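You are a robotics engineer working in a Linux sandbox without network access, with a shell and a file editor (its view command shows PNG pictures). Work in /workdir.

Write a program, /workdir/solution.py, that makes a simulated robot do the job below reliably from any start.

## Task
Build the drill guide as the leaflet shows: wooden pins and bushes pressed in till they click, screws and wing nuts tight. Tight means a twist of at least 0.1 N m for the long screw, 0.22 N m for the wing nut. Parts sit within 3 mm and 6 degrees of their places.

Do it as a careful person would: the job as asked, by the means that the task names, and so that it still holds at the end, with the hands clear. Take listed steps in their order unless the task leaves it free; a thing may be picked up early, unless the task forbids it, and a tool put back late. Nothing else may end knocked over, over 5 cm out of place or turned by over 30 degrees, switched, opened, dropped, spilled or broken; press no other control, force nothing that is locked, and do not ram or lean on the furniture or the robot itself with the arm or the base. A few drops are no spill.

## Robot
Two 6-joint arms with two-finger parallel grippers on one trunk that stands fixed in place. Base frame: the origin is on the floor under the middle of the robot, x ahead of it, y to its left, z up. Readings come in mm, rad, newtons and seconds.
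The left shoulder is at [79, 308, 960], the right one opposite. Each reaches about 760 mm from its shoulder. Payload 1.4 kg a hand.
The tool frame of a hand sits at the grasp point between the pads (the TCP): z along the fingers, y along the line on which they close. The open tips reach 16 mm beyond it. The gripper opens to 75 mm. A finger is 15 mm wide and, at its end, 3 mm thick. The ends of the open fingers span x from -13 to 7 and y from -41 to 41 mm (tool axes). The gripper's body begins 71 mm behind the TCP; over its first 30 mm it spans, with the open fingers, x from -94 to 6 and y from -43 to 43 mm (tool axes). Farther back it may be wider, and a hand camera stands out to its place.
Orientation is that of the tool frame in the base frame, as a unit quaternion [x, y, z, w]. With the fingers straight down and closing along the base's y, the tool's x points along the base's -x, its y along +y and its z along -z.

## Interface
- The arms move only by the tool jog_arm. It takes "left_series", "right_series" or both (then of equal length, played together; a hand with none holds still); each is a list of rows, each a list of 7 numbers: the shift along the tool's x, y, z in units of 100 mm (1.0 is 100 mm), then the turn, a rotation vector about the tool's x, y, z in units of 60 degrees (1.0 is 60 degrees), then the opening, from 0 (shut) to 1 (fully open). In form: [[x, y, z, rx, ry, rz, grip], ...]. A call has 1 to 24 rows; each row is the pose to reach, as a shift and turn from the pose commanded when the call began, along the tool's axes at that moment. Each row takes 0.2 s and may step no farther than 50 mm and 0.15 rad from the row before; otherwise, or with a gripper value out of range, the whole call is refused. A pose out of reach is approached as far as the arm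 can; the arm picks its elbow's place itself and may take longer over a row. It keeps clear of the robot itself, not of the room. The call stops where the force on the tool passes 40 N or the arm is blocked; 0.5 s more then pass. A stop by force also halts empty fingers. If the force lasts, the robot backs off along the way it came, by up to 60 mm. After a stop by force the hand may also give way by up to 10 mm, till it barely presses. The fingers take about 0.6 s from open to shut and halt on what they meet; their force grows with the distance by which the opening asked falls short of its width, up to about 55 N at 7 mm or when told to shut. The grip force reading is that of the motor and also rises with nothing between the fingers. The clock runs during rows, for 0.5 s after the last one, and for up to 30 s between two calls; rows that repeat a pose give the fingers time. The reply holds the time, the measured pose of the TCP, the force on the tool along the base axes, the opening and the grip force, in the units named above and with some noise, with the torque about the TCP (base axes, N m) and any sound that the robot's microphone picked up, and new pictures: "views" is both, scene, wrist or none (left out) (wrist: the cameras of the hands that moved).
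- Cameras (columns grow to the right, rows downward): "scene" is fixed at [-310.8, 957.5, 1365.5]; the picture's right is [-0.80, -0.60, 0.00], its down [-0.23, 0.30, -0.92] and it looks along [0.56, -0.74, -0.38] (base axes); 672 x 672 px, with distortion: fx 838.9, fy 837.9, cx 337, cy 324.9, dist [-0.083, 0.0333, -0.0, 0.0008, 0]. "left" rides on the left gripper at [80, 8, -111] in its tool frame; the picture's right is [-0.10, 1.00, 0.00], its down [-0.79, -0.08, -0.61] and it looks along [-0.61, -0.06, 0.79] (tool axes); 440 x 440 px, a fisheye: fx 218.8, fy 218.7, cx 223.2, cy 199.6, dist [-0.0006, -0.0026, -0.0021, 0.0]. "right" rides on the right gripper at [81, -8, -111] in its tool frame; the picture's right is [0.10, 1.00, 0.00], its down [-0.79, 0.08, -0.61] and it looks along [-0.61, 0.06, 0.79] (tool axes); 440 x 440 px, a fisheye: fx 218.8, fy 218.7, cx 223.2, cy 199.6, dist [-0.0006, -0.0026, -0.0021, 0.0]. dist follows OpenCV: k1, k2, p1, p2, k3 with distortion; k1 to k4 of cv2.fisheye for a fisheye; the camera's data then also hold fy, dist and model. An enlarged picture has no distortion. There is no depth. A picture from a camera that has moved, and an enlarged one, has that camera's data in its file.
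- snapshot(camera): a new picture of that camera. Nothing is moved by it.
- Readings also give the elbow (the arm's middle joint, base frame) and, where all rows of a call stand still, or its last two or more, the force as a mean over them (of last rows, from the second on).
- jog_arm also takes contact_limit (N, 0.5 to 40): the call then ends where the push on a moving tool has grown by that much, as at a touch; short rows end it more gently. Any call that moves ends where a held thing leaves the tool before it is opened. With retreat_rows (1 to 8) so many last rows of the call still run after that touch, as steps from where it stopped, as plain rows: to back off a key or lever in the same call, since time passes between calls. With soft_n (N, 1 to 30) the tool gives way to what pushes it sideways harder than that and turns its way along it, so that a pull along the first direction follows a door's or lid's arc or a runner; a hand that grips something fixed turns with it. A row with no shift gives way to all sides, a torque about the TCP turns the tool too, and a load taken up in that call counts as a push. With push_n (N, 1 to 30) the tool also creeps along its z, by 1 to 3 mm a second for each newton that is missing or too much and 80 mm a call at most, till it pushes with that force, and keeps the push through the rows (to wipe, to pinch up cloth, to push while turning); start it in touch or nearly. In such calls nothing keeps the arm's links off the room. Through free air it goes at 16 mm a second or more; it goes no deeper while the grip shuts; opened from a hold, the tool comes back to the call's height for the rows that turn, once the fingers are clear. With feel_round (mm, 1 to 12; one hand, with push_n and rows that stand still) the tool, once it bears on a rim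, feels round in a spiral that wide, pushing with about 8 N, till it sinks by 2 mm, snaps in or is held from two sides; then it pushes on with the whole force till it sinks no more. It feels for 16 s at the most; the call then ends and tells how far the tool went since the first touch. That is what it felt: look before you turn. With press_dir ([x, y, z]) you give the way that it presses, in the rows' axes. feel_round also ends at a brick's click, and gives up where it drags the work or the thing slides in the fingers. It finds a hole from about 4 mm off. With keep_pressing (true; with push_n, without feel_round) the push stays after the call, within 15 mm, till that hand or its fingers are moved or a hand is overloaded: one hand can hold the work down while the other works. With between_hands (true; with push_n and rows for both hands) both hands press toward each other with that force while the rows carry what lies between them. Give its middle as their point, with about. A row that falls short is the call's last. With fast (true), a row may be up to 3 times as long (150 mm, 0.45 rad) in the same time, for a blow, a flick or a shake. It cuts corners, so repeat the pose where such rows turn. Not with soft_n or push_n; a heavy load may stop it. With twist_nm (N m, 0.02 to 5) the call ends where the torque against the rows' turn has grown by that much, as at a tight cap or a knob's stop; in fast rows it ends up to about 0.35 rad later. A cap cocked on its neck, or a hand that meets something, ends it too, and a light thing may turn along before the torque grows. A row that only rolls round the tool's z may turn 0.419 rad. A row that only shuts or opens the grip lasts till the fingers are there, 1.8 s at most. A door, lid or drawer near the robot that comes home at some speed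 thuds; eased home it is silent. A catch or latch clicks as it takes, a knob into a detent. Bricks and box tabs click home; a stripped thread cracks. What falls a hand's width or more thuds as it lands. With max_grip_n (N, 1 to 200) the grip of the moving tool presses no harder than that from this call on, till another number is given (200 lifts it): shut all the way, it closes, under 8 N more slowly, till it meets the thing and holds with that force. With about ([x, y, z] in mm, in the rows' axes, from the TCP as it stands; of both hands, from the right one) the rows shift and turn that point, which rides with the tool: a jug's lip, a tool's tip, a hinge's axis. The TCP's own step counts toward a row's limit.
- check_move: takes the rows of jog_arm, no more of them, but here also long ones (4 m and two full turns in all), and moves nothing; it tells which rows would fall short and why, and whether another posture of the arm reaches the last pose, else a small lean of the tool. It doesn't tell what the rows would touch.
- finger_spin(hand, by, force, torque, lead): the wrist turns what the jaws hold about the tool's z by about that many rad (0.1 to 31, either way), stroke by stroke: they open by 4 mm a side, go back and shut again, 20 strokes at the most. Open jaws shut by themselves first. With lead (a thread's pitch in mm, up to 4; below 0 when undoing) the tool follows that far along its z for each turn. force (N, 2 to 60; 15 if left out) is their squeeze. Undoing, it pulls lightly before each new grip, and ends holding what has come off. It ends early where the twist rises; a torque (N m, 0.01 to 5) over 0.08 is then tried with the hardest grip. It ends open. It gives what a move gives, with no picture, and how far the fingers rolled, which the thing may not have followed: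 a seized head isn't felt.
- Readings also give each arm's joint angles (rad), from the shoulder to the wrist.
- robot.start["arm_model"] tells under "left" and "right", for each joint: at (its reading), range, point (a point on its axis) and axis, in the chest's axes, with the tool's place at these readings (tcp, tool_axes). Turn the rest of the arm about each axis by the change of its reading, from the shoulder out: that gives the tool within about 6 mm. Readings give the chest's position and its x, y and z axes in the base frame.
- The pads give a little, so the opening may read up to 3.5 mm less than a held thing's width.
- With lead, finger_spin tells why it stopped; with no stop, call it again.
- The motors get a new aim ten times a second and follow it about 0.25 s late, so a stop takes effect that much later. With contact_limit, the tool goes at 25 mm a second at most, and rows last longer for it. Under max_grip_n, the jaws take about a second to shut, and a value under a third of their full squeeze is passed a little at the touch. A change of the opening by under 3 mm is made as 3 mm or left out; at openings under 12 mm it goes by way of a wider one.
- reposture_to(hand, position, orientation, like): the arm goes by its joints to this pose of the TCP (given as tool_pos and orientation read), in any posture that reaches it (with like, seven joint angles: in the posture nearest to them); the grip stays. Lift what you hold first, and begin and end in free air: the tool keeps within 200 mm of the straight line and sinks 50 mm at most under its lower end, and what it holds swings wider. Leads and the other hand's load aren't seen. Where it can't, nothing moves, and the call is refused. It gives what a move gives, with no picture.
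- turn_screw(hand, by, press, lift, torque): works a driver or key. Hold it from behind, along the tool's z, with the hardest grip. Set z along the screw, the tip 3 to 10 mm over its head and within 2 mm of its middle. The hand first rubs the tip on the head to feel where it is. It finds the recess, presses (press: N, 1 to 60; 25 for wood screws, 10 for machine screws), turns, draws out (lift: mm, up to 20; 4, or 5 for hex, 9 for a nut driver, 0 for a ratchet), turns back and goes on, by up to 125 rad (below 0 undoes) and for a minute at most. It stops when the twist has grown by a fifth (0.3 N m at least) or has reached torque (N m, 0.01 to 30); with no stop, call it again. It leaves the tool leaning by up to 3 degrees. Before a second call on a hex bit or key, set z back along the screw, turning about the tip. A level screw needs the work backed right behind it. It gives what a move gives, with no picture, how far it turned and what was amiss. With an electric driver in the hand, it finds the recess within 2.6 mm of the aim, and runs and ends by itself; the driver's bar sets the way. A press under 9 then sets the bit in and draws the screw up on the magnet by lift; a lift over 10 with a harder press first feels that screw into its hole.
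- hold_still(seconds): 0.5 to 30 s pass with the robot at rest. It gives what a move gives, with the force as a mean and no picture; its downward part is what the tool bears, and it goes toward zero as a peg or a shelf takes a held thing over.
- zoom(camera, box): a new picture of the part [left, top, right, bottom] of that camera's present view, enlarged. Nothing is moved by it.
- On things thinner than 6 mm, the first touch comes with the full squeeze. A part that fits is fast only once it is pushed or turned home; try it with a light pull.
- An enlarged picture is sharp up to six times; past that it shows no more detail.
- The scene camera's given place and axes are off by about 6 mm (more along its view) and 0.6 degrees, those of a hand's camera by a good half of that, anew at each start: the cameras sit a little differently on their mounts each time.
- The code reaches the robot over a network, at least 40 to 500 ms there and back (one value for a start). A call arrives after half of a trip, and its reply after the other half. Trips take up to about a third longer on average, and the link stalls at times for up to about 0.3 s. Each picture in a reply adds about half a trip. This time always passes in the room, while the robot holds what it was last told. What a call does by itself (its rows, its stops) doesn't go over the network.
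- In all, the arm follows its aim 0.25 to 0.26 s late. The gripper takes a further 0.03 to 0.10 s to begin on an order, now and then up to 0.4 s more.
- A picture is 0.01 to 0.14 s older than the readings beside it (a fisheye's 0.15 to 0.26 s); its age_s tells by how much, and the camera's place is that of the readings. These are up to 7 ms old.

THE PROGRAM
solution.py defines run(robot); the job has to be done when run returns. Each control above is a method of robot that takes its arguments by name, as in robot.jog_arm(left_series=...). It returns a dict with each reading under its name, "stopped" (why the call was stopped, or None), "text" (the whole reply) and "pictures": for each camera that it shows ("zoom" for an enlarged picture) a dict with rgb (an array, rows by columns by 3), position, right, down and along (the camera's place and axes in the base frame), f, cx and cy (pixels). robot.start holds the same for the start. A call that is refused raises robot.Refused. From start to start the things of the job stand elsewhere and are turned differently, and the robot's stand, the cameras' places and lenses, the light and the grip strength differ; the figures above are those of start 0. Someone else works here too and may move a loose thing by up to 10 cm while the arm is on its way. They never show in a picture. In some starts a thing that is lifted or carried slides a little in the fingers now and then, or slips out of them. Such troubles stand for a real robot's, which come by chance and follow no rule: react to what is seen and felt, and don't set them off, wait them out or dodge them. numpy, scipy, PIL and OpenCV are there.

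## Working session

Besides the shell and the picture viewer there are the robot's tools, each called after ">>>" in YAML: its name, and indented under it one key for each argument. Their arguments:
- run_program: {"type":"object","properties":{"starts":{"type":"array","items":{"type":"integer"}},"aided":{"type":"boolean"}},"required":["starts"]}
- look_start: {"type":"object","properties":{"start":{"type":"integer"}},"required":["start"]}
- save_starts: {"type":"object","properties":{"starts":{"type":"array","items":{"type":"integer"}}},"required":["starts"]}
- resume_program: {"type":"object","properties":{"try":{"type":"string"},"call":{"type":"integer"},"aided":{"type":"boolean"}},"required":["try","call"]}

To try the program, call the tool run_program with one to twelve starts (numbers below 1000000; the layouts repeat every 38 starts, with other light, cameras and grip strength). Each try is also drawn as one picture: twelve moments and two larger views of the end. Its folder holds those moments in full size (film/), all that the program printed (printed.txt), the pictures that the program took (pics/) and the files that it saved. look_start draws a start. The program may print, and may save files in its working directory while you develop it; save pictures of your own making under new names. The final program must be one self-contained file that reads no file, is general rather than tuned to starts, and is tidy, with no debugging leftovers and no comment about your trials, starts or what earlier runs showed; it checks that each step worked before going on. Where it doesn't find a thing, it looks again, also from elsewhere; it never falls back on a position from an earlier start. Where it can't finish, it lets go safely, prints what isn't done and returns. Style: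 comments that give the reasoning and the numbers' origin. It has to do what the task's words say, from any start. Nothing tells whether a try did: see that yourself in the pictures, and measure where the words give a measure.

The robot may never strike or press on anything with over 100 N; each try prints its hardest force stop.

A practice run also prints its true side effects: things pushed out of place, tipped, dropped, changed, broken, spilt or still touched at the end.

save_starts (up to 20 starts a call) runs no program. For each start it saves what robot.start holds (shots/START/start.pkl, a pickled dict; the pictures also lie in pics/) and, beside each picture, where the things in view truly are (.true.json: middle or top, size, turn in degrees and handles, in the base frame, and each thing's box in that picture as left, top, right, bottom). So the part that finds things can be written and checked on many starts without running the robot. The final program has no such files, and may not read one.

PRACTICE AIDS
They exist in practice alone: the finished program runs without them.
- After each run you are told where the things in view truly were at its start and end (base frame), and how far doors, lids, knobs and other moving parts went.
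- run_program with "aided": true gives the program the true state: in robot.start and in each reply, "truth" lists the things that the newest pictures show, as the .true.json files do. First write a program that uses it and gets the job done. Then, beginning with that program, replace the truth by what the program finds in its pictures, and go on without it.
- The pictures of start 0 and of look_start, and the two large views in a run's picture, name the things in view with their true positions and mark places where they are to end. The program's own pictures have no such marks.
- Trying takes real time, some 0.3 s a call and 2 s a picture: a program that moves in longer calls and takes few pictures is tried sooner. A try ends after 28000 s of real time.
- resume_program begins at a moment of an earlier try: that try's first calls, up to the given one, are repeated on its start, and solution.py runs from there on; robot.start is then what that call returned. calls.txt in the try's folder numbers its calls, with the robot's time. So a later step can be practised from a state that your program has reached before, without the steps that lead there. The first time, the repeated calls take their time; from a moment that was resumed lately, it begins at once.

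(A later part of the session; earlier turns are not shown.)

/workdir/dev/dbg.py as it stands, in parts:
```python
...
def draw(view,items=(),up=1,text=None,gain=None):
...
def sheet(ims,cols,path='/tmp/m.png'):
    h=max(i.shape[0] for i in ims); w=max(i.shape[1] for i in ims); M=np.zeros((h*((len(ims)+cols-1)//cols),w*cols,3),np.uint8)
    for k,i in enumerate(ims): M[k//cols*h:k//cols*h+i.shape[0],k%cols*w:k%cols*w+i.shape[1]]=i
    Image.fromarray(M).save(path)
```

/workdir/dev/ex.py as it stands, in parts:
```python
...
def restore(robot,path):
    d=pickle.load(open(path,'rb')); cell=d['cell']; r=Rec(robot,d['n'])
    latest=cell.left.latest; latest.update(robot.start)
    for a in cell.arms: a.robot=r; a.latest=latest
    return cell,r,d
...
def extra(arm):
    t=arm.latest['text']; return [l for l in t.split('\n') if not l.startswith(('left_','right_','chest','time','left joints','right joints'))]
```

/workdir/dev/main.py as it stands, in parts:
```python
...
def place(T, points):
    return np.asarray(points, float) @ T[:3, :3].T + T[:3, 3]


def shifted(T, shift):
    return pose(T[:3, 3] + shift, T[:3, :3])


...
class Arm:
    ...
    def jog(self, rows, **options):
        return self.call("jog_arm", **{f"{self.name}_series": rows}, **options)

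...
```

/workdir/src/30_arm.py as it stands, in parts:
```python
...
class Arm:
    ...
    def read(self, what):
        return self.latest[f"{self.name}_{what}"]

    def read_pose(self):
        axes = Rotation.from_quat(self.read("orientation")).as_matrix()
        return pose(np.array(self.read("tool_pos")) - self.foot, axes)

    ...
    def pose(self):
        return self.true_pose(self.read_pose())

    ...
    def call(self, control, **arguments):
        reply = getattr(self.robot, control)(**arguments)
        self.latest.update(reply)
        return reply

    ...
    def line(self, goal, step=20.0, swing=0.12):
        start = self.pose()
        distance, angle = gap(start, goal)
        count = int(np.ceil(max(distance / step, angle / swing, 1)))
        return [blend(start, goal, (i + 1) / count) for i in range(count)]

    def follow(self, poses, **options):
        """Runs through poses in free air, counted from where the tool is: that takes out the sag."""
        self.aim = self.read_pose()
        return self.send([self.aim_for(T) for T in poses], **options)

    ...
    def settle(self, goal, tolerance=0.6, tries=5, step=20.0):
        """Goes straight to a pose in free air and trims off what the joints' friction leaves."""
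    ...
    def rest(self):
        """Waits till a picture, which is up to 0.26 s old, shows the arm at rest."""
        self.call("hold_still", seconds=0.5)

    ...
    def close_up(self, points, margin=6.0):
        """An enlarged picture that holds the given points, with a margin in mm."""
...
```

```bash
cd /workdir && cat src/40_views.py src/45_fit.py
```

```text
# ======================================================================================
# Pictures
# ======================================================================================

def camera_pose(picture):
    axes = np.c_[picture["right"], picture["down"], picture["along"]]
    return pose(picture["position"], Rotation.from_matrix(axes).as_matrix())


def bent(lens, angle):
    return angle * (1 + sum(k * angle ** (2 * i + 2) for i, k in enumerate(lens["dist"])))


def centre_of(lens):
    """cx and cy count from the picture's corner, arrays from the middle of the first pixel."""
    return np.array([lens["cx"], lens["cy"]]) - 0.5


def project(lens, points):
    """Pixels of points given in the camera's frame."""
    if lens.get("model") == "fisheye":
        off_axis = np.maximum(np.hypot(points[:, 0], points[:, 1]), 1e-9)
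        scale = bent(lens, np.arctan2(off_axis, points[:, 2])) / off_axis
    else:
        scale = 1 / np.maximum(points[:, 2], 1e-3)
    return points[:, :2] * scale[:, None] * (lens["f"], lens.get("fy", lens["f"])) + centre_of(lens)


class View:
    """A picture of a hand camera, with the camera's true pose."""

    def __init__(self, arm, picture):
        self.arm, self.lens, self.rgb = arm, picture, picture["rgb"]
        self.q = joints_for(shifted(camera_pose(picture), -arm.foot) @ inverse(arm.mount))
        self.torques = weight_torques(self.q)
        self.opening, self.field = arm.width(), None
        self.hand = [faces_of(piece) for piece in finger_pieces(self.opening) + HAND_PIECES]
        self.update()

    def update(self):
        """Takes up the arm's present calibration."""
        self.tool = self.arm.flange(self.q, self.torques, self.arm.errors)
        self.pose = self.tool @ self.arm.eye()
        self.eye = self.pose[:3, 3]

    def pixels(self, points):
        return project(self.lens, place(inverse(self.pose), points))

    def rays(self, pixels):
        lens = self.lens
        flat = (pixels - centre_of(lens)) / (lens["f"], lens.get("fy", lens["f"]))
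        radius = angle = np.linalg.norm(flat, axis=1)
        if lens.get("model") == "fisheye":
            for _ in range(3):
                angle = angle + radius - bent(lens, angle)
        else:
            angle = np.arctan(radius)
        return np.c_[unit(flat) * np.sin(angle)[:, None], np.cos(angle)] @ self.pose[:3, :3].T

    def on_plane(self, pixels, z):
        rays = self.rays(pixels)
        return self.eye + rays * ((z - self.eye[2]) / np.minimum(rays[:, 2], -1e-3))[:, None]

    def scale(self, point):
        """Pixels per mm at a point."""
        return self.lens["f"] / np.linalg.norm(point - self.eye, axis=-1)

    def shows(self, points, margin=1.0, border=4):
        """Which points lie in the picture and are not behind the hand itself (mm of margin)."""
        pixels = self.pixels(points)
        seen = ((pixels > border) & (pixels < np.array(self.rgb.shape[1::-1]) - 1 - border)).all(1)
        seen &= unit(points - self.eye) @ self.pose[:3, 2] > 0.5  # the fisheye's rim is black
        if margin is not None:
            back = inverse(self.tool)
            seen[seen] = ~screened(place(back, points[seen]), place(back, self.eye), self.hand, -margin)
        return seen


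def dark_spots(view):
    """Pixels of round dark spots: peaks of the smaller curvature of the brightness."""
    brightness = np.log(view.rgb.max(2).astype(np.float32) + 15)
    best = 0
    for size in (1.2, 1.8, 2.6, 3.8, 5.5):
        smooth = cv2.GaussianBlur(brightness, (0, 0), size)
        xx, yy, xy = (cv2.Sobel(smooth, -1, dx, dy) / 4 for dx, dy in ((2, 0), (0, 2), (1, 1)))
        best = np.maximum(best, size ** 2 * ((xx + yy) / 2 - np.hypot((xx - yy) / 2, xy)))
    rows, columns = np.nonzero((best == cv2.dilate(best, np.ones((5, 5)))) & (best > 0.06))
    return np.c_[columns, rows].astype(float)


def find_pattern(view, spots, holes, z, least, yaw_limit=np.pi, stretch=0.15):
    """Looks for a pattern of holes on a level top at height z, before the camera is trusted.

    Pairs of spots are tried as pairs of holes; the best trials are then fitted with a
    homography's affine part, which takes up a few degrees of camera error. Returns the
    pattern's pose, the holes that were matched and their pixels, or None.
    """
    points = view.on_plane(spots, z)
    keep = (np.linalg.norm(points - view.eye, axis=1) < 2.0 * (view.eye[2] - z)) & view.shows(points, 4)
    spots, found = spots[keep], points[keep, :2] @ (1, 1j)
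    model = holes[:, :2] @ (1, 1j)
    trials = []
    for i, j in itertools.combinations(range(len(model)), 2):
        if 60 < abs(model[j] - model[i]) < 170:
            ratio = (found[None] - found[:, None]) / (model[j] - model[i])
            a, b = np.nonzero((abs(abs(ratio) - 1) < stretch) & (abs(np.angle(ratio)) <= yaw_limit))
            trials += list(found[a, None] + ratio[a, b, None] * (model - model[i]))
    if not trials:
        return None
    trials = np.array(trials)
    misses = np.array([abs(column[:, None] - found).min(1) for column in trials.T])
    best = None
    terms = np.c_[np.ones(len(model)), model, 0.02 * model.conj()]
    for guess in trials[np.argsort(-np.exp(-(misses / 4) ** 2).sum(0))[:12]]:
        for limit in (6, 4, 3):
            distance = abs(guess[:, None] - found)
            nearest, matched = distance.argmin(1), distance.min(1) < limit
            if matched.sum() < least:
                break
            answer = np.linalg.lstsq(np.vstack([terms[matched], [0, 0, 0.1]]),
                                     np.r_[found[nearest[matched]], 0], rcond=None)[0]
            guess = terms @ answer
        else:
            score = np.exp(-(distance.min(1) / 3) ** 2).sum()
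            if best is None or score > best[0]:
                T = flat_pose(answer[0].real, answer[0].imag, z - holes[0, 2], np.angle(answer[1]))
                best = score, T, holes[matched, :3], spots[nearest[matched]]
    return best and best[1:]


PLAN_X, PLAN_Y = np.arange(300, 680.0), np.arange(-575, 460.0)  # a plan has one cell per mm


def plan_view(view, z):
    """The picture redrawn from above on the level z, and how finely (px per mm) it shows each cell.

    Colours are logarithms relative to the mat's, which takes out exposure and colour cast.
    """
    coarse = block(PLAN_X[2::5], PLAN_Y[2::5], (z,))
    shape = len(PLAN_X) // 5, len(PLAN_Y) // 5

    def fine(values):
        return cv2.resize(values.reshape(*shape, -1).astype(np.float32), (len(PLAN_Y), len(PLAN_X)))

    colour = np.log(cv2.remap(view.rgb, fine(view.pixels(coarse)), None, cv2.INTER_CUBIC) + np.float32(8))
    detail = fine(view.scale(coarse) * unit(view.eye - coarse)[:, 2]) * (fine(view.shows(coarse, 3)) > 0.99)
    mat = (detail > 0.3) & (PLAN_X[:, None] > MAT_X[0]) & (PLAN_Y > MAT_Y[0]) & (PLAN_Y < MAT_Y[1])
    samples = colour[mat][::7]
    if len(samples) < 500:
        return colour, 0 * detail
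    # Wood and paint are all redder than the mat, which is the greenest thing in view.
    green = samples @ (-0.75, 1, -0.25)
    return colour - np.median(samples[green > np.percentile(green, 65)], 0).astype(np.float32), detail


def footprint(pieces, margin):
    """The cells of a plan that lie under convex pieces or within a margin of them."""
    mask = np.zeros((len(PLAN_X), len(PLAN_Y)), np.uint8)
    for corners in pieces:
        cells = np.rint(corners[:, 1::-1] - (PLAN_Y[0], PLAN_X[0])).astype(np.int32)
        cv2.fillConvexPoly(mask, cv2.convexHull(cells), 1)
    return cv2.distanceTransform(1 - mask, cv2.DIST_L2, 5) <= margin


def mosaic(views, z, known=()):
    """One plan from many pictures, each cell from those that show it best.

    The known pieces are left out. Returns the plan and which of its cells are seen at all.
    """
    total, weights = 0, 1e-9
    for view in views:
        colour, detail = plan_view(view, z)
        stretch = [(view.eye[2] - z) / np.clip(view.eye[2] - corners[:, 2:], 30, view.eye[2] - z) for corners in known]
        detail = detail * ~footprint([view.eye + (corners - view.eye) * s for corners, s in zip(known, stretch)], 3)
        total, weights = total + colour * detail[..., None] ** 6, weights + detail ** 6
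    return total / weights[..., None], weights > 0.3 ** 6


# ======================================================================================
# Fitting shapes to the edges in pictures
# ======================================================================================

def edge_field(view):
    """Per pixel, the 2 x 2 tensor of the squared colour gradient, in units of the grain.

    Dividing by the local brightness makes an edge as strong in the hand's shadow as in the
    light. Hue counts more than brightness, as a shadow on the grey mat has no edge in it.
    """
    if view.field is None:
        red, green, blue = view.rgb.astype(np.float32).transpose(2, 0, 1)
        grey, size = (red + green + blue) / 3, 0.7 if view.lens.get("model") == "fisheye" else 1.2
        planes = [cv2.GaussianBlur(grey, (0, 0), size)]
        planes += [1.5 * cv2.GaussianBlur(channel - green, (0, 0), 1.3 * size) for channel in (red, blue)]
        gx, gy = (np.array([cv2.Sobel(plane, -1, *order) for plane in planes]) for order in ((1, 0), (0, 1)))
        field = np.array([(gx * gx).sum(0), (gx * gy).sum(0), (gy * gy).sum(0)])
        field /= (cv2.GaussianBlur(grey, (0, 0), 8 * size) + 25) ** 2
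        view.field = field / max(np.median((field[0] + field[2])[40:180, 60:380]), 1e-4)
    return view.field


def edge_strength(view, pixels, normals):
    """How much more the colour changes across a line than along it."""
    xx, xy, yy = (map_coordinates(plane, np.moveaxis(pixels, -1, 0)[::-1], order=1) for plane in edge_field(view))
    nx, ny = normals[..., 0], normals[..., 1]
    across = np.maximum(xx * nx * nx + 2 * xy * nx * ny + yy * ny * ny, 0)
    return np.maximum(np.sqrt(across) - 0.7 * np.sqrt(np.maximum(xx + yy - across, 0)), 0)


def credit(strength):
    """0 for grain, towards 1 for a clear edge, so that one bright edge cannot outvote the rest."""
    return strength ** 2 / (strength ** 2 + 2.5 ** 2)


def visible_edges(solid, T, view, cover=(), most=260):
    """Edge points in the solid's frame, and their normals in the picture.

    cover: (solid, pose) pairs that may stand in front. None: not even the hand does.
    """
    points, along = solid.edges(place(inverse(T), view.eye))
    keep = view.shows(place(T, points), None if cover is None else 0.6)
    for other, there in cover or ():
        back = inverse(there)
        keep &= ~screened(place(back @ T, points), place(back, view.eye), other.pieces, 0.05)
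    keep = np.nonzero(keep)[0]
    keep = keep[::len(keep) // most + 1]
    tangent = unit(view.pixels(place(T, points[keep] + 0.1 * along[keep])) - view.pixels(place(T, points[keep])))
    return points[keep], tangent[:, ::-1] * (1, -1)


def freedom(shifts=(), turns=()):
    """Ways in which a pose is uncertain: shifts (mm) and turns (rad), each as long as its spread."""
    return np.array([np.r_[v, 0, 0, 0] for v in shifts] + [np.r_[0, 0, 0, v] for v in turns])


def nearest_edges(view, pixels, normals, span):
    """For each pixel, the way along its normal to the best edge within about `span`, and its worth."""
    steps = np.linspace(-1.5, 1.5, 25) * span
    profile = edge_strength(view, pixels[:, None] + steps[:, None] * normals[:, None], normals[:, None])
    before, here, after = profile[:, :-2], profile[:, 1:-1], profile[:, 2:]
    worth = credit(here) * (here >= np.maximum(before, after)) * np.exp(-0.5 * (steps[1:-1] / span) ** 2)
    pick = np.arange(len(pixels)), worth.argmax(1)
    nudge = 0.5 * (after - before)[pick] / np.maximum((2 * here - before - after)[pick], 1e-6)
    return steps[1:-1][pick[1]] + np.clip(nudge, -1, 1) * (steps[1] - steps[0]), worth[pick]


def fit(solid, T, views, free, reach=2.0, cover=(), pivot=None):
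    """Moves a solid, within `free`, till its edges lie on those of the pictures.

    reach is how far off (mm) the edges may be at first. Returns the pose and the share of
    its visible edges that the pictures bear out.
    """
    centre = place(T, solid.middle) if pivot is None else pivot
    amounts, support = np.zeros(len(free)), 0.0

    def moved(u):
        twist = u @ free
        return shifted(swung(T, centre, twist[3:]), twist[:3])

    for width in np.geomspace(reach, min(reach, 0.35), 7):
        now = moved(amounts)
        nudged = [moved(amounts + 0.01 * step) for step in np.eye(len(free))]
        slopes, offsets, weights, worths = [], [], [], []
        for view in views:
            points, normals = visible_edges(solid, now, view, cover)
            if len(points) >= 8:
                pixels, span = view.pixels(place(now, points)), max(width * view.scale(centre), 1.2)
                offset, worth = nearest_edges(view, pixels, normals, span)
                slope = [((view.pixels(place(other, points)) - pixels) * normals).sum(1) / 0.01 for other in nudged]
                slopes.append(np.array(slope).T / span)
                offsets.append(offset / span)
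                # Neighbouring samples share their errors: a picture counts as 60 of them.
                weights.append(9 * worth * min(1, 60 / len(points)))
                worths.append(worth)
        if not slopes:
            return T, 0.0
        slope, offset, weight = np.vstack(slopes), np.concatenate(offsets), np.concatenate(weights)
        change = np.zeros(len(free))
        for _ in range(4):
            trust = weight / (1 + 6 * (offset - slope @ change) ** 2)
            change = np.linalg.solve(slope.T * trust @ slope + np.eye(len(free)), slope.T * trust @ offset - amounts)
        amounts, support = amounts + change, np.concatenate(worths).mean()
    return moved(amounts), support


def edge_maps(view, blur):
    """Edge credit for eight directions of the normal, widened by `blur` pixels."""
    xx, xy, yy = edge_field(view)
    maps = []
    for angle in np.arange(8) * np.pi / 8:
        nx, ny = np.float32(np.cos(angle)), np.float32(np.sin(angle))
        across = np.maximum(xx * nx * nx + 2 * xy * nx * ny + yy * ny * ny, 0)
        strength = np.maximum(np.sqrt(across) - np.sqrt(np.maximum(xx + yy - across, 0)), 0)
        maps.append(cv2.GaussianBlur(credit(strength), (0, 0), blur))
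    return np.array(maps)


def search(solid, guesses, views, shifts, cover=(), keep=3, most=90):
    """Scores each guessed pose at each shift by the edges under it. Returns the best, one per guess."""
    step = np.sort(np.linalg.norm(shifts - shifts[0], axis=1))[1]
    maps = [edge_maps(view, max(0.6, 0.45 * step * view.scale(place(guesses[0], solid.middle)))) for view in views]
    results = []
    for T in guesses:
        scores = np.zeros(len(shifts))
        for view, field in zip(views, maps):
            points, normals = visible_edges(solid, T, view, cover, most)
            if len(points) >= 8:
                there = place(T, points)
                pixels = view.pixels(there)
                slopes = np.array([view.pixels(there + axis) - pixels for axis in np.eye(3)])
                pixels = np.rint(pixels + np.tensordot(shifts, slopes, 1)).astype(int)
                pixels = np.clip(pixels, 0, np.array(field.shape[:0:-1]) - 1)
                bins = np.rint(np.arctan2(normals[:, 1], normals[:, 0]) * 8 / np.pi).astype(int) % 8
                scores += field[bins, pixels[..., 1], pixels[..., 0]].sum(1) / max(len(points), 30)
        results.append((scores.max() / len(views), shifted(T, shifts[scores.argmax()])))
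    return [T for _, T in sorted(results, key=lambda result: -result[0])[:keep]]


def grid(reach, step, first=X, second=Y):
    steps = np.arange(-np.ceil(reach / step), np.ceil(reach / step) + 1) * step
    return np.array([a * first + b * second for a in steps for b in steps if np.hypot(a, b) <= reach + step])
```

```bash
cd /workdir && cat src/55_survey.py src/60_parts.py; cat build.py dev/ex.py dev/dbg.py; cat solution.py
```

```text
# ======================================================================================
# The survey: where the arms stand, and how their readings are off
# ======================================================================================

# Hand poses (x, y, z, yaw, lean) that between them see all the mat from some 200 mm, and
# that spread each joint over the angles at which it will work.
VIEWPOINTS = {
    "left": [(410, 330, 850, 15, 0), (500, 340, 850, -10, 22), (440, 190, 870, 75, 25), (505, 200, 845, 0, 18),
             (400, 170, 850, -10, -5), (440, 200, 880, -95, -25), (510, 70, 850, -20, 20), (400, 20, 850, -25, 5),
             (450, 40, 870, -80, 30), (470, -20, 870, -35, 22)],
    "right": [(400, -470, 850, -15, 0), (520, -460, 850, 0, 20), (515, -340, 850, 10, 15), (400, -330, 850, 15, 0),
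              (440, -170, 880, -70, 30), (400, -200, 880, 80, -15), (530, -160, 870, 5, 30), (410, -90, 860, 30, 5),
              (450, -20, 870, 25, 20), (400, 60, 870, 55, 10)],
}


def adjust(arms, sightings, poses):
    """Fits the arms' errors, and the flat poses of the loose things, to all sightings at once.

    A sighting is (view, name, points, pixels, normals, weights): points of the thing `name`
    (one in `poses`, the "bench" or the "hand") were seen at these pixels, measured along the
    normals. The spread of the errors is the prior. Returns the median miss in pixels.
    """
    size = len(ERROR_SPREAD)
    first = {key: i * size for i, key in enumerate(arms)}
    first.update({name: len(arms) * size + 3 * i for i, name in enumerate(poses)})
    prior = np.r_[np.ones(len(arms) * size), np.full(3 * len(poses), 1e-6)]
    nudges = [flat_pose(*step[:2], 0, step[2] / 100) for step in 0.001 * np.eye(3)]
    for _ in range(8):
        errors = np.concatenate([arm.errors / ERROR_SPREAD for arm in arms] + [np.zeros(3 * len(poses))])
        normal_matrix, gradient, misses, cameras = np.diag(prior), prior * errors, [], {}
        for view, name, points, pixels, normals, weights in sightings:
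            if view not in cameras:
                varied = view.arm.errors + 0.001 * np.eye(size + 1, size, -1) * ERROR_SPREAD
                cameras[view] = [inverse((np.eye(4) if name == "hand" else view.arm.flange(view.q, view.torques, e))
                                         @ view.arm.mount @ view.arm.seat(e)) for e in varied]
            T = poses.get(name, np.eye(4))
            variants = [back @ T for back in cameras[view]] + [cameras[view][0] @ T @ nudge for nudge in nudges]
            miss, *others = (((project(view.lens, place(V, points)) - pixels) * normals).sum(1) for V in variants)
            slope = np.zeros((len(miss), len(prior)))
            slope[:, first[view.arm]:first[view.arm] + size] = (others[:size] - miss).T / 0.001
            if name in poses:
                slope[:, first[name]:first[name] + 3] = (others[size:] - miss).T / 0.001
            trust = weights / np.sqrt(1 + (miss / 0.5) ** 2)  # a far miss is likely a mismatch
            normal_matrix += slope.T * trust @ slope
            gradient += slope.T * trust @ miss
            misses.append(miss)
        change = -np.linalg.solve(normal_matrix, gradient)
        for arm in arms:
            arm.errors = arm.errors + change[first[arm]:first[arm] + size] * ERROR_SPREAD
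        for name in poses:
            x, y, yaw = change[first[name]:first[name] + 3]
            poses[name] = poses[name] @ flat_pose(x, y, 0, yaw / 100)
    return np.median(abs(np.concatenate(misses)))


def hole_sighting(view, name, holes, pixels):
    """Hole centres as a sighting: each is measured across and down the picture."""
    return (view, name, np.repeat(holes, 2, 0), np.repeat(pixels, 2, 0),
            np.tile(np.eye(2), (len(holes), 1)), np.full(2 * len(holes), 4.0))


def find_bench(cell):
    """Looks for the racks from above all tall things; that tells roughly where the arms stand."""
    arm = cell.left
    for x, y in ((400, 230), (440, 300), (350, 130), (440, 130), (350, 350)):
        arm.settle(pose((x, y, 965), hand_axes(0, 3)), 8, step=40)
        view = arm.snapshot()
        found = find_pattern(view, dark_spots(view), RACK_HOLES, RACK_HOLES[0, 2], 7, yaw_limit=0.5)
        if found:
            adjust([arm], [hole_sighting(view, "bench", *found[1:])], {})
            cell.right.errors[:2] = arm.errors[:2]
            return
    raise Trouble("the racks are nowhere to be seen")


def commonest(poses):
    """The pose that most of the others agree with."""
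    return max(poses, key=lambda A: sum(gap(A, B)[0] < 25 and gap(A, B)[1] < 0.2 for B in poses))


def find_slab(views, kind):
    """The rough pose of the board (pale wood) or the fence (dark wood), from a plan of its colour."""
    solid = SOLIDS[kind]
    red, green, blue = cv2.GaussianBlur(mosaic(views, MAT + 20)[0], (0, 0), 1.5).transpose(2, 0, 1)
    if kind == "board":
        likely = (red - blue > 0.12) & (red - green < 0.3) & (green > 0.1)
    else:
        likely = (red - green > 0.12) & (red - green < 0.65) & (green < 0.05)
    likely = cv2.resize((likely & (PLAN_Y < 330)).astype(np.float32), None, fx=0.5, fy=0.5, interpolation=cv2.INTER_AREA)
    x, y = np.mgrid[-200:201:2, -200:201:2]
    best = []
    for yaw in np.radians(np.arange(-45, 45, 1.5)):
        beyond = np.maximum(abs(x * np.cos(yaw) + y * np.sin(yaw)) - solid.high[0],
                            abs(y * np.cos(yaw) - x * np.sin(yaw)) - solid.high[1])
        template = np.where(beyond < 0, 1, np.where(beyond < 14, -0.8, 0)).astype(np.float32)
        score = cv2.filter2D(likely, -1, template, borderType=cv2.BORDER_CONSTANT) / (beyond < 0).sum()
        i, j = np.unravel_index(score.argmax(), score.shape)
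        best.append((score[i, j], PLAN_X[2 * i], PLAN_Y[2 * j], MAT, yaw))
    return flat_pose(*max(best)[1:]) if max(best)[0] > 0.3 else None


def edge_sightings(view, poses, rough):
    """Matches the edges of all big things. rough: first shift the whole scene onto the picture."""
    solids = {"bench": (BENCH, np.eye(4)), **{name: (SOLIDS[name], T) for name, T in poses.items()}}
    offset = np.eye(4)
    if rough:
        scene = Solid.joined(solids.values())
        scene.middle = view.on_plane(np.array([[220.0, 110.0]]), MAT)[0]
        offset = search(scene, [offset], [view], grid(26, 2), most=400)[0]
        offset = fit(scene, offset, [view], freedom(4 * np.eye(3), 0.02 * np.eye(3)), 4)[0]
    sightings = []
    for name, (solid, T) in solids.items():
        cover = [(other, offset @ there) for other, there in solids.values() if other is not solid]
        points, normals = visible_edges(solid, offset @ T, view, cover, 400)
        near = view.scale(place(T, points)) > 0.6
        points, normals = points[near], normals[near]
        if len(points) >= 8:
            pixels = view.pixels(place(offset @ T, points))
            way, worth = nearest_edges(view, pixels, normals, 1.5)
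            sightings.append((view, name, points, pixels + way[:, None] * normals, normals, worth ** 2))
    return sightings


def finger_sightings(arm):
    """The fingertips at two openings: the known way between them tells how far off they are."""
    sightings, offset = [], np.eye(4)
    for opening in (14, 45, 75):
        tips = Solid(finger_pieces(arm.grip(opening))[::3], spacing=0.6)
        tips.samples = tips.samples[tips.samples[:, 2] > -6]
        arm.rest()
        view = arm.close_up(place(arm.pose(), tips.samples[:, :3]), 8)
        T = search(tips, [view.tool @ offset], [view], grid(2 if sightings else 10, 0.7, *view.pose[:3, :2].T), None)[0]
        T, support = fit(tips, T, [view], freedom(4 * np.eye(3)), 2, None)
        if support < 0.4:
            raise Trouble(f"the {arm.name} camera does not show its fingertips")
        offset = inverse(view.tool) @ T
        points, normals = visible_edges(tips, T, view, None)
        pixels = view.pixels(place(T, points))
        way, worth = nearest_edges(view, pixels, normals, 1.5)
        sightings.append((view, "hand", points, pixels + way[:, None] * normals, normals, worth ** 2))
    return sightings


def survey(cell):
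    """Takes pictures all over the mat, and of the fingertips against the pale board."""
    find_bench(cell)
    views, fingers = [], []
    for arm in cell.arms:
        for viewpoint in VIEWPOINTS[arm.name]:
            T = cell.viewpoint(arm, *viewpoint)
            if T is not None:
                cell.travel(arm, T)
                arm.rest()
                views.append(arm.snapshot())
        cell.travel(arm, cell.viewpoint(arm, 500, 60 * arm.side - 112, 850, -25 * arm.side, 15))
        fingers += finger_sightings(arm)
    return views, fingers


def calibrate(cell, views, fingers):
    """Calibrates both arms: first on the patterns of holes, then on all edges of the big things.

    Returns the poses of board, fence and plate.
    """
    sightings, plates = [], []
    for view in views:
        spots = dark_spots(view)
        racks = find_pattern(view, spots, RACK_HOLES, RACK_HOLES[0, 2], 7, yaw_limit=0.3)
        plate = find_pattern(view, spots, PLATE_HOLES, MAT + 12, 9)
        if racks and np.linalg.norm(place(racks[0], RACK_HOLES[5, :3]) - RACK_HOLES[5, :3]) < 60:
            sightings.append(hole_sighting(view, "bench", *racks[1:]))
        if plate:
            sightings.append(hole_sighting(view, "plate", *plate[1:]))
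            plates.append(plate[0])
    poses = {"plate": commonest(plates)} if plates else {}
    adjust(cell.arms, sightings + fingers, poses)
    for view in views:
        view.update()
    for kind in ("board", "fence"):
        T = find_slab(views, kind)
        if T is not None:
            guesses = [T @ flat_pose(0, 0, 0, yaw) for yaw in np.radians(np.arange(-5, 5.1, 1))]
            T = search(SOLIDS[kind], guesses, views, grid(16, 2), most=200)[0]
            poses[kind] = fit(SOLIDS[kind], T, views, freedom((5 * X, 5 * Y), (0.03 * Z,)), 3)[0]
    for rough in (True, True, False, False):
        sightings = [sighting for view in views for sighting in edge_sightings(view, poses, rough)]
        miss = adjust(cell.arms, sightings + fingers, poses)
        for view in views:
            view.update()
    return poses, miss, sightings


# ======================================================================================
# Finding the loose parts
# ======================================================================================

# The tilts (degrees from upright) at which each kind can rest: on an end, on its side,
# on head and tip, or leaning on something.
TILTS = {
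    "blue bush": (0, 25, 48, 72, 90, 180), "red bush": (0, 25, 48, 72, 90, 180),
    "index pin": (0, 30, 55, 75, 90, 180), "screw": (86, 70, 100), "pin": (90, 0),
    "wing nut": (90, 0, 120, 180), "stop block": (0,), "washer": (0,), "fence": (0,), "plate": (0,),
}
ROUND = {"blue bush", "red bush", "index pin", "screw", "pin", "washer"}


def floor_at(cell, points, *without):
    """The height of what lies under each point: table, mat, or a slab lying on the mat."""
    on_mat = (points[:, 0] > MAT_X[0]) & (points[:, 1] > MAT_Y[0]) & (points[:, 1] < MAT_Y[1])
    height = np.where(on_mat, MAT, TABLE)
    for thing in cell.things:
        if thing.kind in ("board", "fence", "plate") and thing not in without:
            corners = thing.solid.parts[0]
            local = place(inverse(thing.pose), points)
            top = thing.pose[2, 3] + corners[:, 2].max()
            above = (abs(local[:, :2]) < corners[:, :2].max(0)).all(1) & (points[:, 2] > top - 6)
            height = np.where(above, np.maximum(height, top), height)
    return height


def resting(cell, kind, middle, tilt, yaw, *without):
    """A part tilted about its y axis, turned (degrees), and let down at a place till it touches."""
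    solid = SOLIDS[kind]
    T = pose(middle, turn(Z * np.radians(yaw)) @ turn(Y * np.radians(tilt))) @ pose(-solid.middle)
    corners = place(T, solid.corners)
    floor = floor_at(cell, corners * (1, 1, 0) + Z * middle[2], *without)
    return shifted(T, Z * (floor - corners[:, 2]).max())


def rest_poses(cell, kind, middle, *without):
    """All the ways in which a part may rest about a place."""
    step = {"screw": 5, "stop block": 6}.get(kind, 15)
    poses = []
    for tilt in TILTS[kind]:
        level = tilt % 180 == 0
        yaws = [0] if level and kind in ROUND else range(0, 180 if level else 360, step)
        poses += [resting(cell, kind, middle, tilt, yaw, *without) for yaw in yaws]
    return poses


def tilt_of(T):
    return np.degrees(np.arccos(np.clip(T[2, 2], -1, 1)))


def resting_freedom(kind, T):
    """How a resting part's pose is uncertain. Its height is known about as well as the camera's."""
    turns = [] if kind in ROUND else [0.15 * Z]
    if 10 < tilt_of(T) < 170:
        turns = [0.15 * Z, 0.1 * unit(np.cross(Z, T[:3, 2]))] + ([] if kind in ROUND else [0.12 * T[:3, 2]])
    return freedom((4 * X, 4 * Y, 0.6 * Z), turns)


def neighbours(cell, thing, middle, reach=70):
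    """What may hide a part at this place, for `cover`."""
    near = [other for other in cell.things if other is not thing
            and np.linalg.norm(other.middle - middle) < other.solid.radius + reach]
    return [(other.solid, other.pose) for other in near] + [(RACK_SHAPES, np.eye(4))]


def recognise(cell, kind, middle, views, reach, step, thing=None):
    """The rest pose near a place that the pictures bear out best, and how well they do."""
    solid, cover = SOLIDS[kind], neighbours(cell, thing, middle)
    guesses = search(solid, rest_poses(cell, kind, middle, thing), views, grid(reach, step), cover, keep=5)
    fits = [fit(solid, T, views, resting_freedom(kind, T), 1.5 * step, cover) for T in guesses]
    return max(fits, key=lambda result: result[1])


def peaks(values, spacing, least, most):
    """The highest values of a plan, a spacing apart, with their places."""
    values, found = values.copy(), []
    while len(found) < most and values.max() > least:
        i, j = np.unravel_index(values.argmax(), values.shape)
        found.append((values[i, j], np.array([PLAN_X[i], PLAN_Y[j], MAT + 10])))
        cv2.circle(values, (int(j), int(i)), spacing, 0, -1)
    return found


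def disc(size):
    return cv2.getStructuringElement(cv2.MORPH_ELLIPSE, (size, size))


def gleams(plan, seen):
    """0 to 1 for bare metal: it is bluer than the mat, and has narrow highlights, as no shadow has."""
    # What runs on for 70 mm along x or y is the mat's edge or grain, so it is taken away.
    odd = [plan - median_filter(plan[::2, ::2], size).repeat(2, 0).repeat(2, 1)[:, :len(PLAN_Y)]
           for size in ((35, 1, 1), (1, 35, 1))]
    hue = np.min([cv2.GaussianBlur(d @ (-0.4, -0.6, 1), (0, 0), 0.8) for d in odd], 0)
    narrow = cv2.morphologyEx(np.float32(np.where(seen, plan[..., 1], 3)), cv2.MORPH_TOPHAT, disc(9))
    highlight = np.min([narrow] + [abs(d[..., 1]) for d in odd], 0)
    seen = seen & (PLAN_X[:, None] > MAT_X[0] + 1) & (PLAN_Y > MAT_Y[0] + 3) & (plan @ (-1, 0, 1) < 0.5)
    return np.float32(np.clip(np.maximum(hue, 0) / 0.07 + highlight / 0.3 - 0.2, 0, 1) * seen)


def likely_places(cell, kind, views, most):
    """Where a plan shows the colour of this kind or, for bare metal, a gleam of its shape."""
    known = [place(thing.pose, part) for thing in cell.things for part in thing.solid.parts]
    plan, seen = mosaic(views, MAT + (4 if kind == "screw" else 10), known + FURNITURE)
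    red, green, blue = plan.transpose(2, 0, 1)
    if kind in ("wing nut", "washer"):
        return peaks(cv2.GaussianBlur(gleams(plan, seen), (0, 0), 7), 28, 0.15, most)
    if kind == "screw":
        values, streaks = gleams(plan, seen), []
        x, y = np.mgrid[-20:21, -20:21]
        for yaw in np.radians(np.arange(0, 180, 12)):
            along, across = abs(x * np.cos(yaw) + y * np.sin(yaw)), abs(y * np.cos(yaw) - x * np.sin(yaw))
            bar, flanks = (along < 17) & (across < 2.6), (along < 14) & (across > 6) & (across < 12)
            streaks.append(cv2.filter2D(values, -1, np.float32(bar / bar.sum() - 1.5 * flanks / flanks.sum())))
        return peaks(np.max(streaks, 0), 22, 0.12, most)
    colour = {"blue bush": np.minimum(blue - red - 0.45, blue - green - 0.15),
              "index pin": np.minimum(green - blue - 0.65, 0.4 - red + green),
              "pin": np.minimum(red - blue - 0.25, green)}.get(kind, red - green - 0.55) > 0
    # Stop blocks and red bushes differ in size: only a block, its hole filled, holds a 31 mm disc.
    wide = cv2.morphologyEx(np.uint8(binary_fill_holes(colour)), cv2.MORPH_OPEN, disc(31))
    colour = wide if kind == "stop block" else colour & (cv2.dilate(wide, disc(25)) == 0)
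    size = 12 if kind == "stop block" else 5
    return peaks(cv2.GaussianBlur(np.float32(colour), (0, 0), size), 3 * size, 0.2, most)


def best_views(views, point, count=3):
    around = point + circle(12, 0, count=6)
    merit = [view.shows(around).mean() ** 2 * view.scale(point) * unit(view.eye - point)[2] for view in views]
    return [views[i] for i in np.argsort(merit)[::-1][:count] if merit[i] > 0.6 * max(merit) > 0]


def find_parts(cell, kind, count, views):
    """Up to `count` parts of a kind that the cell does not know of yet, the clearest first."""
    found = []
    for likeness, middle in likely_places(cell, kind, views, count + 3):
        chosen = best_views(views, middle)
        if chosen:
            T, support = recognise(cell, kind, middle, chosen, 10, 1.5)
            found.append((likeness * support, T,likeness,support))
    things = []
    for merit, T,likeness,support in sorted(found, key=lambda result: -result[0]):
        thing = Thing(kind, T)
        thing.support = (likeness,support)
        if all(np.linalg.norm(thing.middle - other.middle) > 14 for other in things + cell.things):
            things.append(thing)
    return things


import glob,sys
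src=''.join(open(f).read() for f in sorted(glob.glob('/workdir/src/[0-9]*.py')))
open('/workdir/dev/main.py','w').write(src.rstrip()+'\n')
"""dev-only: restore a saved cell in a resumed run"""
import sys,time,pickle; sys.path.insert(0,'/workdir/dev')
from main import *
from rec import *
from dbg import draw,sheet
np.set_printoptions(precision=2,suppress=True,linewidth=170)
def restore(robot,path):
    d=pickle.load(open(path,'rb')); cell=d['cell']; r=Rec(robot,d['n'])
    latest=cell.left.latest; latest.update(robot.start)
    for a in cell.arms: a.robot=r; a.latest=latest
    return cell,r,d
def keep(cell,name,**kw):
    r=cell.left.robot; save(dict(cell=cell,n=r.n,**kw),name+'.pk'); print('state',name,'call',r.n)
def tr(r,name):
    return [ (e['centre'],e.get('tilt'),e.get('yaw')) for e in getattr(r,'last_truth',[]) if name in e['name']]
def desc(T): return np.r_[T[:3,3],np.degrees(turn_vector(T))]
def extra(arm):
    t=arm.latest['text']; return [l for l in t.split('\n') if not l.startswith(('left_','right_','chest','time','left joints','right joints'))]
import pickle,glob,sys,time,os
import main
from main import *
from PIL import Image
np.set_printoptions(precision=2,suppress=True,linewidth=170)
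class R: pass
def fake(s):
    r=R(); r.start=pickle.load(open(f'/workdir/shots/{s}/start.pkl','rb')); latest=dict(r.start)
    return [Arm(r,h,latest) for h in('left','right')]
def draw(view,items=(),up=1,text=None,gain=None):
    im=view.rgb.copy()
    if gain: im=np.clip(255*(im/255.)**gain,0,255).astype(np.uint8)
    if up!=1: im=cv2.resize(im,None,fx=up,fy=up,interpolation=cv2.INTER_CUBIC)
    for it in items:
        solid,T=it[:2]; col=it[2] if len(it)>2 else (0,255,0)
        p,_=visible_edges(solid,T,view,it[3] if len(it)>3 else (),600)
        for u in (view.pixels(place(T,p))+.5)*up-.5: cv2.circle(im,tuple(np.rint(u).astype(int).tolist()),0 if up==1 else 1,col,-1)
    if text: cv2.putText(im,text,(3,14),0,.45,(255,255,0))
    return im
def sheet(ims,cols,path='/tmp/m.png'):
    h=max(i.shape[0] for i in ims); w=max(i.shape[1] for i in ims); M=np.zeros((h*((len(ims)+cols-1)//cols),w*cols,3),np.uint8)
    for k,i in enumerate(ims): M[k//cols*h:k//cols*h+i.shape[0],k%cols*w:k%cols*w+i.shape[1]]=i
    Image.fromarray(M).save(path)
import sys; sys.path.insert(0,'/workdir/dev')
from ex import *
def run(robot):
    cell,r,d=restore(robot,'/workdir/runs/015_start1/a.pk'); arm=cell.left; ims=[]; arm.aim=arm.read_pose()
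    arm.follow(arm.line(shifted(arm.pose(),Z*50),8)); arm.rest(); q=joints_for(arm.aim); L=[]
    def lead(): return np.degrees(q-joints_for(arm.read_pose()))
    def go(dq,n,wait=0,snaps=0):
        nonlocal q
        arm.send([chain(q+np.radians(dq)*min(1,(i+1)/n))[-1] for i in range(n+wait)]); q=q+np.radians(dq)
        a=lead(); t=arm.latest['time']
        if snaps: print('snaps',a[1:4],*[np.degrees(q-arm.snapshot().q)[1:4] for i in range(snaps)])
        arm.rest(); L.append((dq,n,wait,t,a,lead())); return a,lead()
    e=np.eye(6)
    for k in range(4): print(go((-1)**k*1.5*e[2],2,0,5)[1][1:4],arm.latest['time']-L[-1][3])
    for tag,dq,wait in (('elbow wait',1.5*e[2],3),('shoulder',1*e[1],0),('pitch',2*e[3],0),('yaw',1*e[0],0),('roll',3*e[5],0)):
        out=[]
        for n in (1,3,6,12):
            for sg in (1,-1):
                a,b=go(sg*dq,n,wait); out.append(f"{sg*n:+d}:{b[:4].round(1).tolist()}")
        print(tag,' '.join(out))
    save(L,'L.pk')
```

View /workdir/start0/pics/000_scene.png

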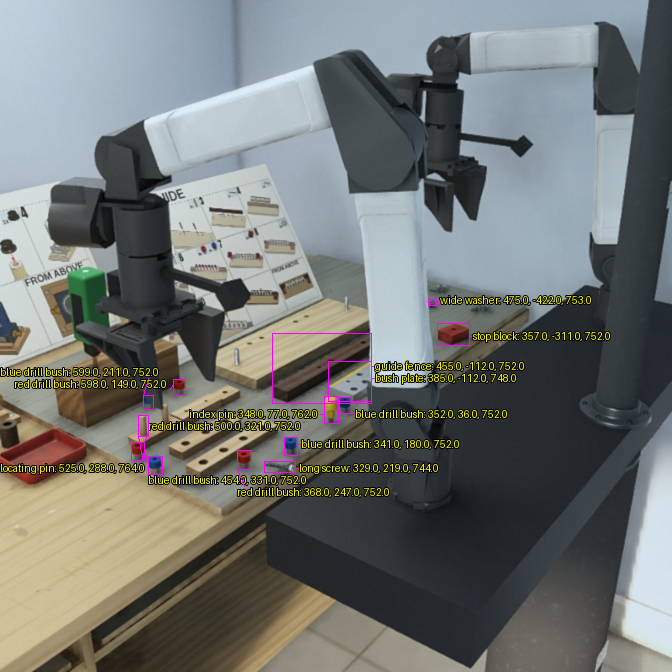

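```bash
cd /workdir && cat dev/rec.py; ls dev runs; ls runs/015_start1 runs/024_start1; cat runs/015_start1/solution.py 2>/dev/null; cat dev/t6.py
```

```text
"""dev-only proxy: counts calls, keeps truth, saves state"""
import pickle,os,sys,time
import numpy as np
class Rec:
    def __init__(s,robot,n0=0):
        s.r=robot; s.start=robot.start; s.Refused=robot.Refused; s.n=n0; s.truth=list(robot.start.get('truth') or []); s.log=open('log.txt','a')
    def __getattr__(s,name):
        if name.startswith('__'): raise AttributeError(name)
        f=getattr(s.r,name)
        def call(**kw):
            r=f(**kw); s.n+=1
            if r.get('truth'): s.truth+=r['truth']; s.last_truth=r['truth']
            h='left' if 'left_series' in kw or kw.get('hand')=='left' or kw.get('camera')=='left' else 'right'
            if name not in('snapshot','zoom'):
                opt={k:v for k,v in kw.items() if 'series' not in k}; rows=kw.get(h+'_series',[])
                extra={k:v for k,v in r.items() if not k.startswith(('left_','right_','chest')) and k not in('text','pictures','time','truth') and v is not None}
                s.log.write(f"{s.n} {name} {h[0]} n={len(rows)} {np.round(np.array(rows[-1])*[100,100,100,60,60,60,75],1).tolist() if rows else ''} {opt} -> t={r.get('time')} p={r.get(h+'_tool_pos')} F={r.get(h+'_contact_force')} T={r.get(h+'_ft_torque')} w={r.get(h+'_gripper_width')}/{r.get(h+'_grasp_force')} {extra}\n")
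            else: s.log.write(f"{s.n} {name} {h[0]}\n")
            s.log.flush(); return r
        return call
    def __getstate__(s): return {'n':s.n}
    def __setstate__(s,d): s.__dict__.update(d)
def save(obj,name): pickle.dump(obj,open(name,'wb'))
dev:
__pycache__
cal1.py
cal2.py
dbg.py
ex.py
hy1.py
kin.py
kin0.py
kin1.py
lib0.py
main.py
meas1.py
ortho1.py
rec.py
st1.py
st2.py
t1.py
t2.py
t3.py
t4.py
t5.py
t6.py
t7.py
t_cal.py
t_nut.py
which

runs:
002_start1
003_start0
004_start0
005_start0
006_start2
006_start8
007_start1
008_start0
009_start0
009_start1
009_start10
010_start1
011_start7
012_start0
012_start1
013_start1
013_start13
014_start0
014_start1
014_start13
014_start14
014_start17
014_start18
014_start19
014_start2
014_start4
014_start5
014_start6
014_start7
015_start1
016_start1
017_start1
018_start1
019_start1
020_start1
021_start1
022_start1
023_start1
024_start1
runs/015_start1:
a.pk
b.pk
calls.txt
film
film.png
log.txt
m.png
pics
printed.txt
solution.py

runs/024_start1:
L.pk
calls.txt
film
film.png
log.txt
pics
printed.txt
solution.py
import sys; sys.path.insert(0,'/workdir/dev')
from ex import *
PAD=np.array([1.0,0,10])
def run(robot):
    cell,r,d=restore(robot,'/workdir/runs/014_start1/found.pk'); arm=cell.left; ims=[]
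    pin=[t for t in cell.things if t.kind=='pin'][0]; board=[t for t in cell.things if t.kind=='board'][0]
    axes=hand_axes(-10,24)
    def goal(): return pose(place(pin.pose,Z*37)-axes@PAD,axes)
    cell.park(cell.right); arm.grip(20); cell.travel(arm,shifted(goal(),Z*25)); arm.settle(shifted(goal(),Z*22),1)
    for dz in (22,0):
        arm.settle(shifted(goal(),Z*dz)); arm.rest(); v=arm.close_up(place(pin.pose,pin.solid.corners))
        T,s=fit(pin.solid,pin.pose,[v],freedom((3*X,3*Y,0.6*Z)),3,neighbours(cell,pin,pin.middle)); print('pin',desc(T),s); pin.pose=T
        ims.append(draw(v,[(pin.solid,T)]))
    print('grip',arm.grip(0)); arm.rest(); arm.hold=inverse(arm.pose())@pin.pose; arm.held=pin; print('hold',desc(arm.hold))
    arm.follow(arm.line(shifted(arm.pose(),Z*30),6)); arm.rest()
    T=arm.pose(); v=arm.close_up(place(T@arm.hold,pin.solid.corners)); R=T[:3,:3]
    P,s=fit(pin.solid,T@arm.hold,[v],freedom((1.5*R[:,0],0.5*R[:,1],1.5*R[:,2]),(0.05*R[:,1],0.02*R[:,0])),2); arm.hold=inverse(T)@P; print('hold',desc(arm.hold),s)
    ims.append(draw(v,[(pin.solid,P)]))
    hole=place(board.pose,(40,48,21)); 
    def over(dz,yaw=-35): 
        A=pose(hole+Z*dz,turn(Z*np.radians(yaw))); B=inverse(arm.hold); k=heading(-B[:3,0]); return A@flat_pose(0,0,0,-k)@B
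    print(arm.slack(over(0)))
    cell.travel(arm,over(20)); arm.settle(over(8),1); arm.rest()
    w=arm.snapshot(); v=arm.close_up([hole,hole+Z*44],10); cover=[(pin.solid,arm.pose()@arm.hold)]
    B,s=fit(board.solid,board.pose,[w],freedom((3*X,3*Y,1.5*Z),(0.02*Z,0.005*X,0.005*Y)),3,cover); print('board wide',desc(B),s,desc(board.pose))
    B,s=fit(board.solid,B,[w,v],freedom((3*X,3*Y,1.5*Z),(0.02*Z,0.005*X,0.005*Y)),1,cover); print('board both',desc(B),s)
    board.pose=B; hole=place(board.pose,(40,48,21))
    T=arm.pose(); R=T[:3,:3]; P,s=fit(pin.solid,T@arm.hold,[v],freedom((1.5*R[:,0],0.5*R[:,1],1.5*R[:,2]),(0.05*R[:,1],0.02*R[:,0])),2); arm.hold=inverse(T)@P; print('hold',desc(arm.hold),s)
    ims+=[draw(w,[(board.solid,B,(0,255,0),cover)]),draw(v,[(board.solid,B,(0,255,0),cover),(pin.solid,P,(255,0,255))])]
    arm.settle(over(4),0.5); print('off',(arm.pose()@arm.hold)[:3,3]-hole); keep(cell,'a')
    for dz in (2,0,-2,-4,-6,-8,-10,-12,-14,-16):
        rep=arm.jog(arm.rows([over(dz)]*3)); print(dz,(arm.pose()@arm.hold)[:3,3]-hole,arm.read('contact_force'),rep['stopped'],rep.get('sound'))
    v=arm.close_up([hole,hole+Z*44],10); ims.append(draw(v,[(pin.solid,arm.pose()@arm.hold)])); keep(cell,'b'); print(rep['text'])
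    sheet(ims,3,'m.png')
from t3 import *
for s in map(int,sys.argv[1:]):
    d=pickle.load(open(f'../runs/014_start{s}/cal.pk','rb')); cell,views=d['cell'],d['views']
    cell.things=[Thing(k,T) for k,T in d['poses'].items()]
    cell.things+=[Thing('pin',pose(p)) for p in PIN_PLACES]+[Thing('washer',pose(p)) for p in WASHER_PLACES]
    for kind,n in (('stop block',2),('blue bush',4),('red bush',3),('index pin',1),('wing nut',2),('screw',2)): cell.things+=find_parts(cell,kind,n,views)[:n]
    pickle.dump(dict(cell=cell,n=d['n']),open(f'../runs/014_start{s}/found.pk','wb')); print(s,d['n'])
```

```bash
cd /workdir && cat > solution.py <<'EOF'
import sys; sys.path.insert(0,'/workdir/dev')
from ex import *
def run(robot):
    cell,r,d=restore(robot,'/workdir/runs/015_start1/a.pk'); arm=cell.left; ims=[]; arm.aim=arm.read_pose()
    board=[t for t in cell.things if t.kind=='board'][0]; hole=place(board.pose,(40,48,21)); pin=arm.held
    def rel(): return (arm.pose()@arm.hold)[:3,3]-hole
    def show(tag): print(tag,rel(),'F',arm.read('contact_force'),'t',arm.latest['time'],extra(arm))
    arm.rest(); show('start')
    def pic():
        v=arm.close_up([hole,hole+Z*44],10); ims.append(draw(v,[(pin.solid,arm.pose()@arm.hold)]))
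    T0=arm.pose()
    for off in ((0,0),(2.5,0),(0,-3),(-2,2)):
        G=shifted(T0,-rel()*0+(hole+(*off,3)-(T0@arm.hold)[:3,3]))
        arm.settle(shifted(G,Z*5),1); arm.settle(G,0.7); arm.rest(); show(f'over {off}')
        down=arm.pose()[:3,:3].T@-Z
        arm.jog([[0.]*6+[0.]]*2,push_n=10,feel_round=4,press_dir=down.tolist()); show('felt'); pic()
        P=arm.read_pose()
        try:
            arm.call('reposture_to',hand='left',position=arm.read('tool_pos'),orientation=arm.read('orientation')); show('reposture')
        except r.Refused as e: print('refused',e)
        arm.rest(); show('rest')
        arm.follow(arm.line(shifted(arm.pose(),Z*22),3)); arm.rest(); show('up')
    sheet(ims,4,'m.png')
EOF
```

```text
(no output)
```

>>> resume_program:
  try: "015_start1"
  call: 124

```text
start 1: the program ran to its end; ended at 305 s after 67 calls; force stops 0; side effects: jig dowel2 is still touched; picture: runs/025_start1/film.png
truly, at the start (base frame, mm): guide fence middle [355.0, -112.0, 752.0], turned -90.0 degrees; bush plate middle [285.0, -112.0, 748.0], turned -90.0 degrees; stop block middle [263.0, -304.0, 752.0], turned 74.0 degrees; wide washer middle [375.0, -362.0, 753.0], turned -90.0 degrees; stop block middle [256.0, -367.0, 752.0], turned 109.0 degrees; wide washer middle [375.0, -422.0, 753.0], turned -90.0 degrees; index pin middle [286.0, 70.0, 762.0], turned 119.0 degrees; blue drill bush middle [235.0, 220.0, 752.0], turned -147.0 degrees; red drill bush middle [265.0, 158.0, 752.0], turned 107.0 degrees; blue drill bush middle [332.0, 207.0, 753.0], turned -84.0 degrees; red drill bush middle [465.0, 236.0, 752.0], turned 31.0 degrees; blue drill bush middle [237.0, 305.0, 752.0], turned 131.0 degrees; red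 drill bush middle [379.0, 158.0, 752.0], turned 106.0 degrees; blue drill bush middle [230.0, 162.0, 752.0], turned 78.0 degrees; locating pin middle [425.0, 288.0, 764.0], turned -90.0 degrees; long screw middle [260.0, 34.0, 746.0], turned -19.0 degrees
truly, at the end (base frame, mm): guide fence middle [355.0, -112.0, 752.0], turned -90.0 degrees; bush plate middle [285.0, -112.0, 748.0], turned -90.0 degrees; stop block middle [263.0, -304.0, 752.0], turned 74.0 degrees; wide washer middle [375.0, -362.0, 753.0], turned -90.0 degrees; stop block middle [256.0, -367.0, 752.0], turned 109.0 degrees; wide washer middle [375.0, -422.0, 753.0], turned -90.0 degrees; index pin middle [286.0, 70.0, 762.0], turned 119.0 degrees; blue drill bush middle [235.0, 220.0, 752.0], turned -147.0 degrees; red drill bush middle [265.0, 158.0, 752.0], turned 107.0 degrees; blue drill bush middle [336.0, 208.0, 751.0], turned -90.0 degrees; red drill bush middle [465.0, 236.0, 752.0], turned 31.0 degrees; blue drill bush middle [237.0, 305.0, 752.0], turned 131.0 degrees; red drill bush middle [379.0, 158.0, 752.0], turned 106.0 degrees; blue drill bush middle [230.0, 162.0, 752.0], turned 78.0 degrees; locating pin middle [425.0, 288.0, 764.0], turned -90.0 degrees; long screw middle [260.0, 33.0, 746.0], turned -19.0 degrees
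start [-0.69  0.42  1.1 ] F [2.5, -1.8, 0.3] t 169.6 []
over (0, 0) [ 0.18 -1.32  4.26] F [1.5, -0.2, 0.5] t 177.7 []
felt [  2.22  -1.55 -11.39] F [-9.4, 8.4, 11.6] t 197.1 ['the left tool went since the first touch: [0.1, -0.5, -2.5]']
reposture [ 3.73 -1.7  -8.59] F [7.0, -6.3, 0.7] t 198.2 []
rest [ 3.46 -1.78 -8.81] F [2.2, -2.0, 0.9] t 199.3 []
up [-3.44  2.49 -7.61] F [-0.5, 0.1, -4.0] t 202.7 []
over (2.5, 0) [ 2.52 -0.72  4.58] F [-4.6, 3.5, -5.9] t 212.5 []
felt [ 2.31 -0.4  -8.95] F [0.4, -0.6, 6.2] t 231.8 ['the left tool went since the first touch: [0.2, -0.5, -0.1]']
reposture [ 2.81  0.84 -7.82] F [6.8, -7.3, -0.4] t 232.8 []
rest [ 2.7   0.65 -8.12] F [1.9, -1.2, 0.8] t 234.0 []
up [-5.3   5.64 -6.28] F [-2.2, 1.9, -5.0] t 237.3 []
over (0, -3) [-0.95 -3.58  0.38] F [2.4, -2.7, -4.6] t 247.0 []
felt [ 1.57 -4.58 -7.7 ] F [6.6, -6.0, 5.3] t 265.5 ['the left tool went since the first touch: [0.2, -0.5, -0.7]']
reposture [ 2.08 -3.65 -6.68] F [6.7, -7.1, 0.3] t 266.6 []
rest [ 1.97 -3.73 -7.17] F [0.2, 1.1, -0.5] t 267.7 []
up [-5.69  0.77 -6.18] F [-1.1, 1.4, -4.0] t 271.1 []
over (-2, 2) [-2.14  2.19  3.01] F [3.4, -3.3, -4.5] t 280.6 []
felt [ 0.16 -1.32 -7.71] F [-10.3, 10.4, 6.9] t 299.4 ['the left tool went since the first touch: [0.4, -0.6, -0.3]']
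reposture [ 2.22  0.43 -5.84] F [8.5, -7.9, 1.1] t 300.5 []
rest [ 1.29 -0.42 -6.31] F [0.8, -0.2, 0.7] t 301.6 []
up [-4.11  2.98 -5.3 ] F [-0.1, -0.5, -4.4] t 305.0 []
```

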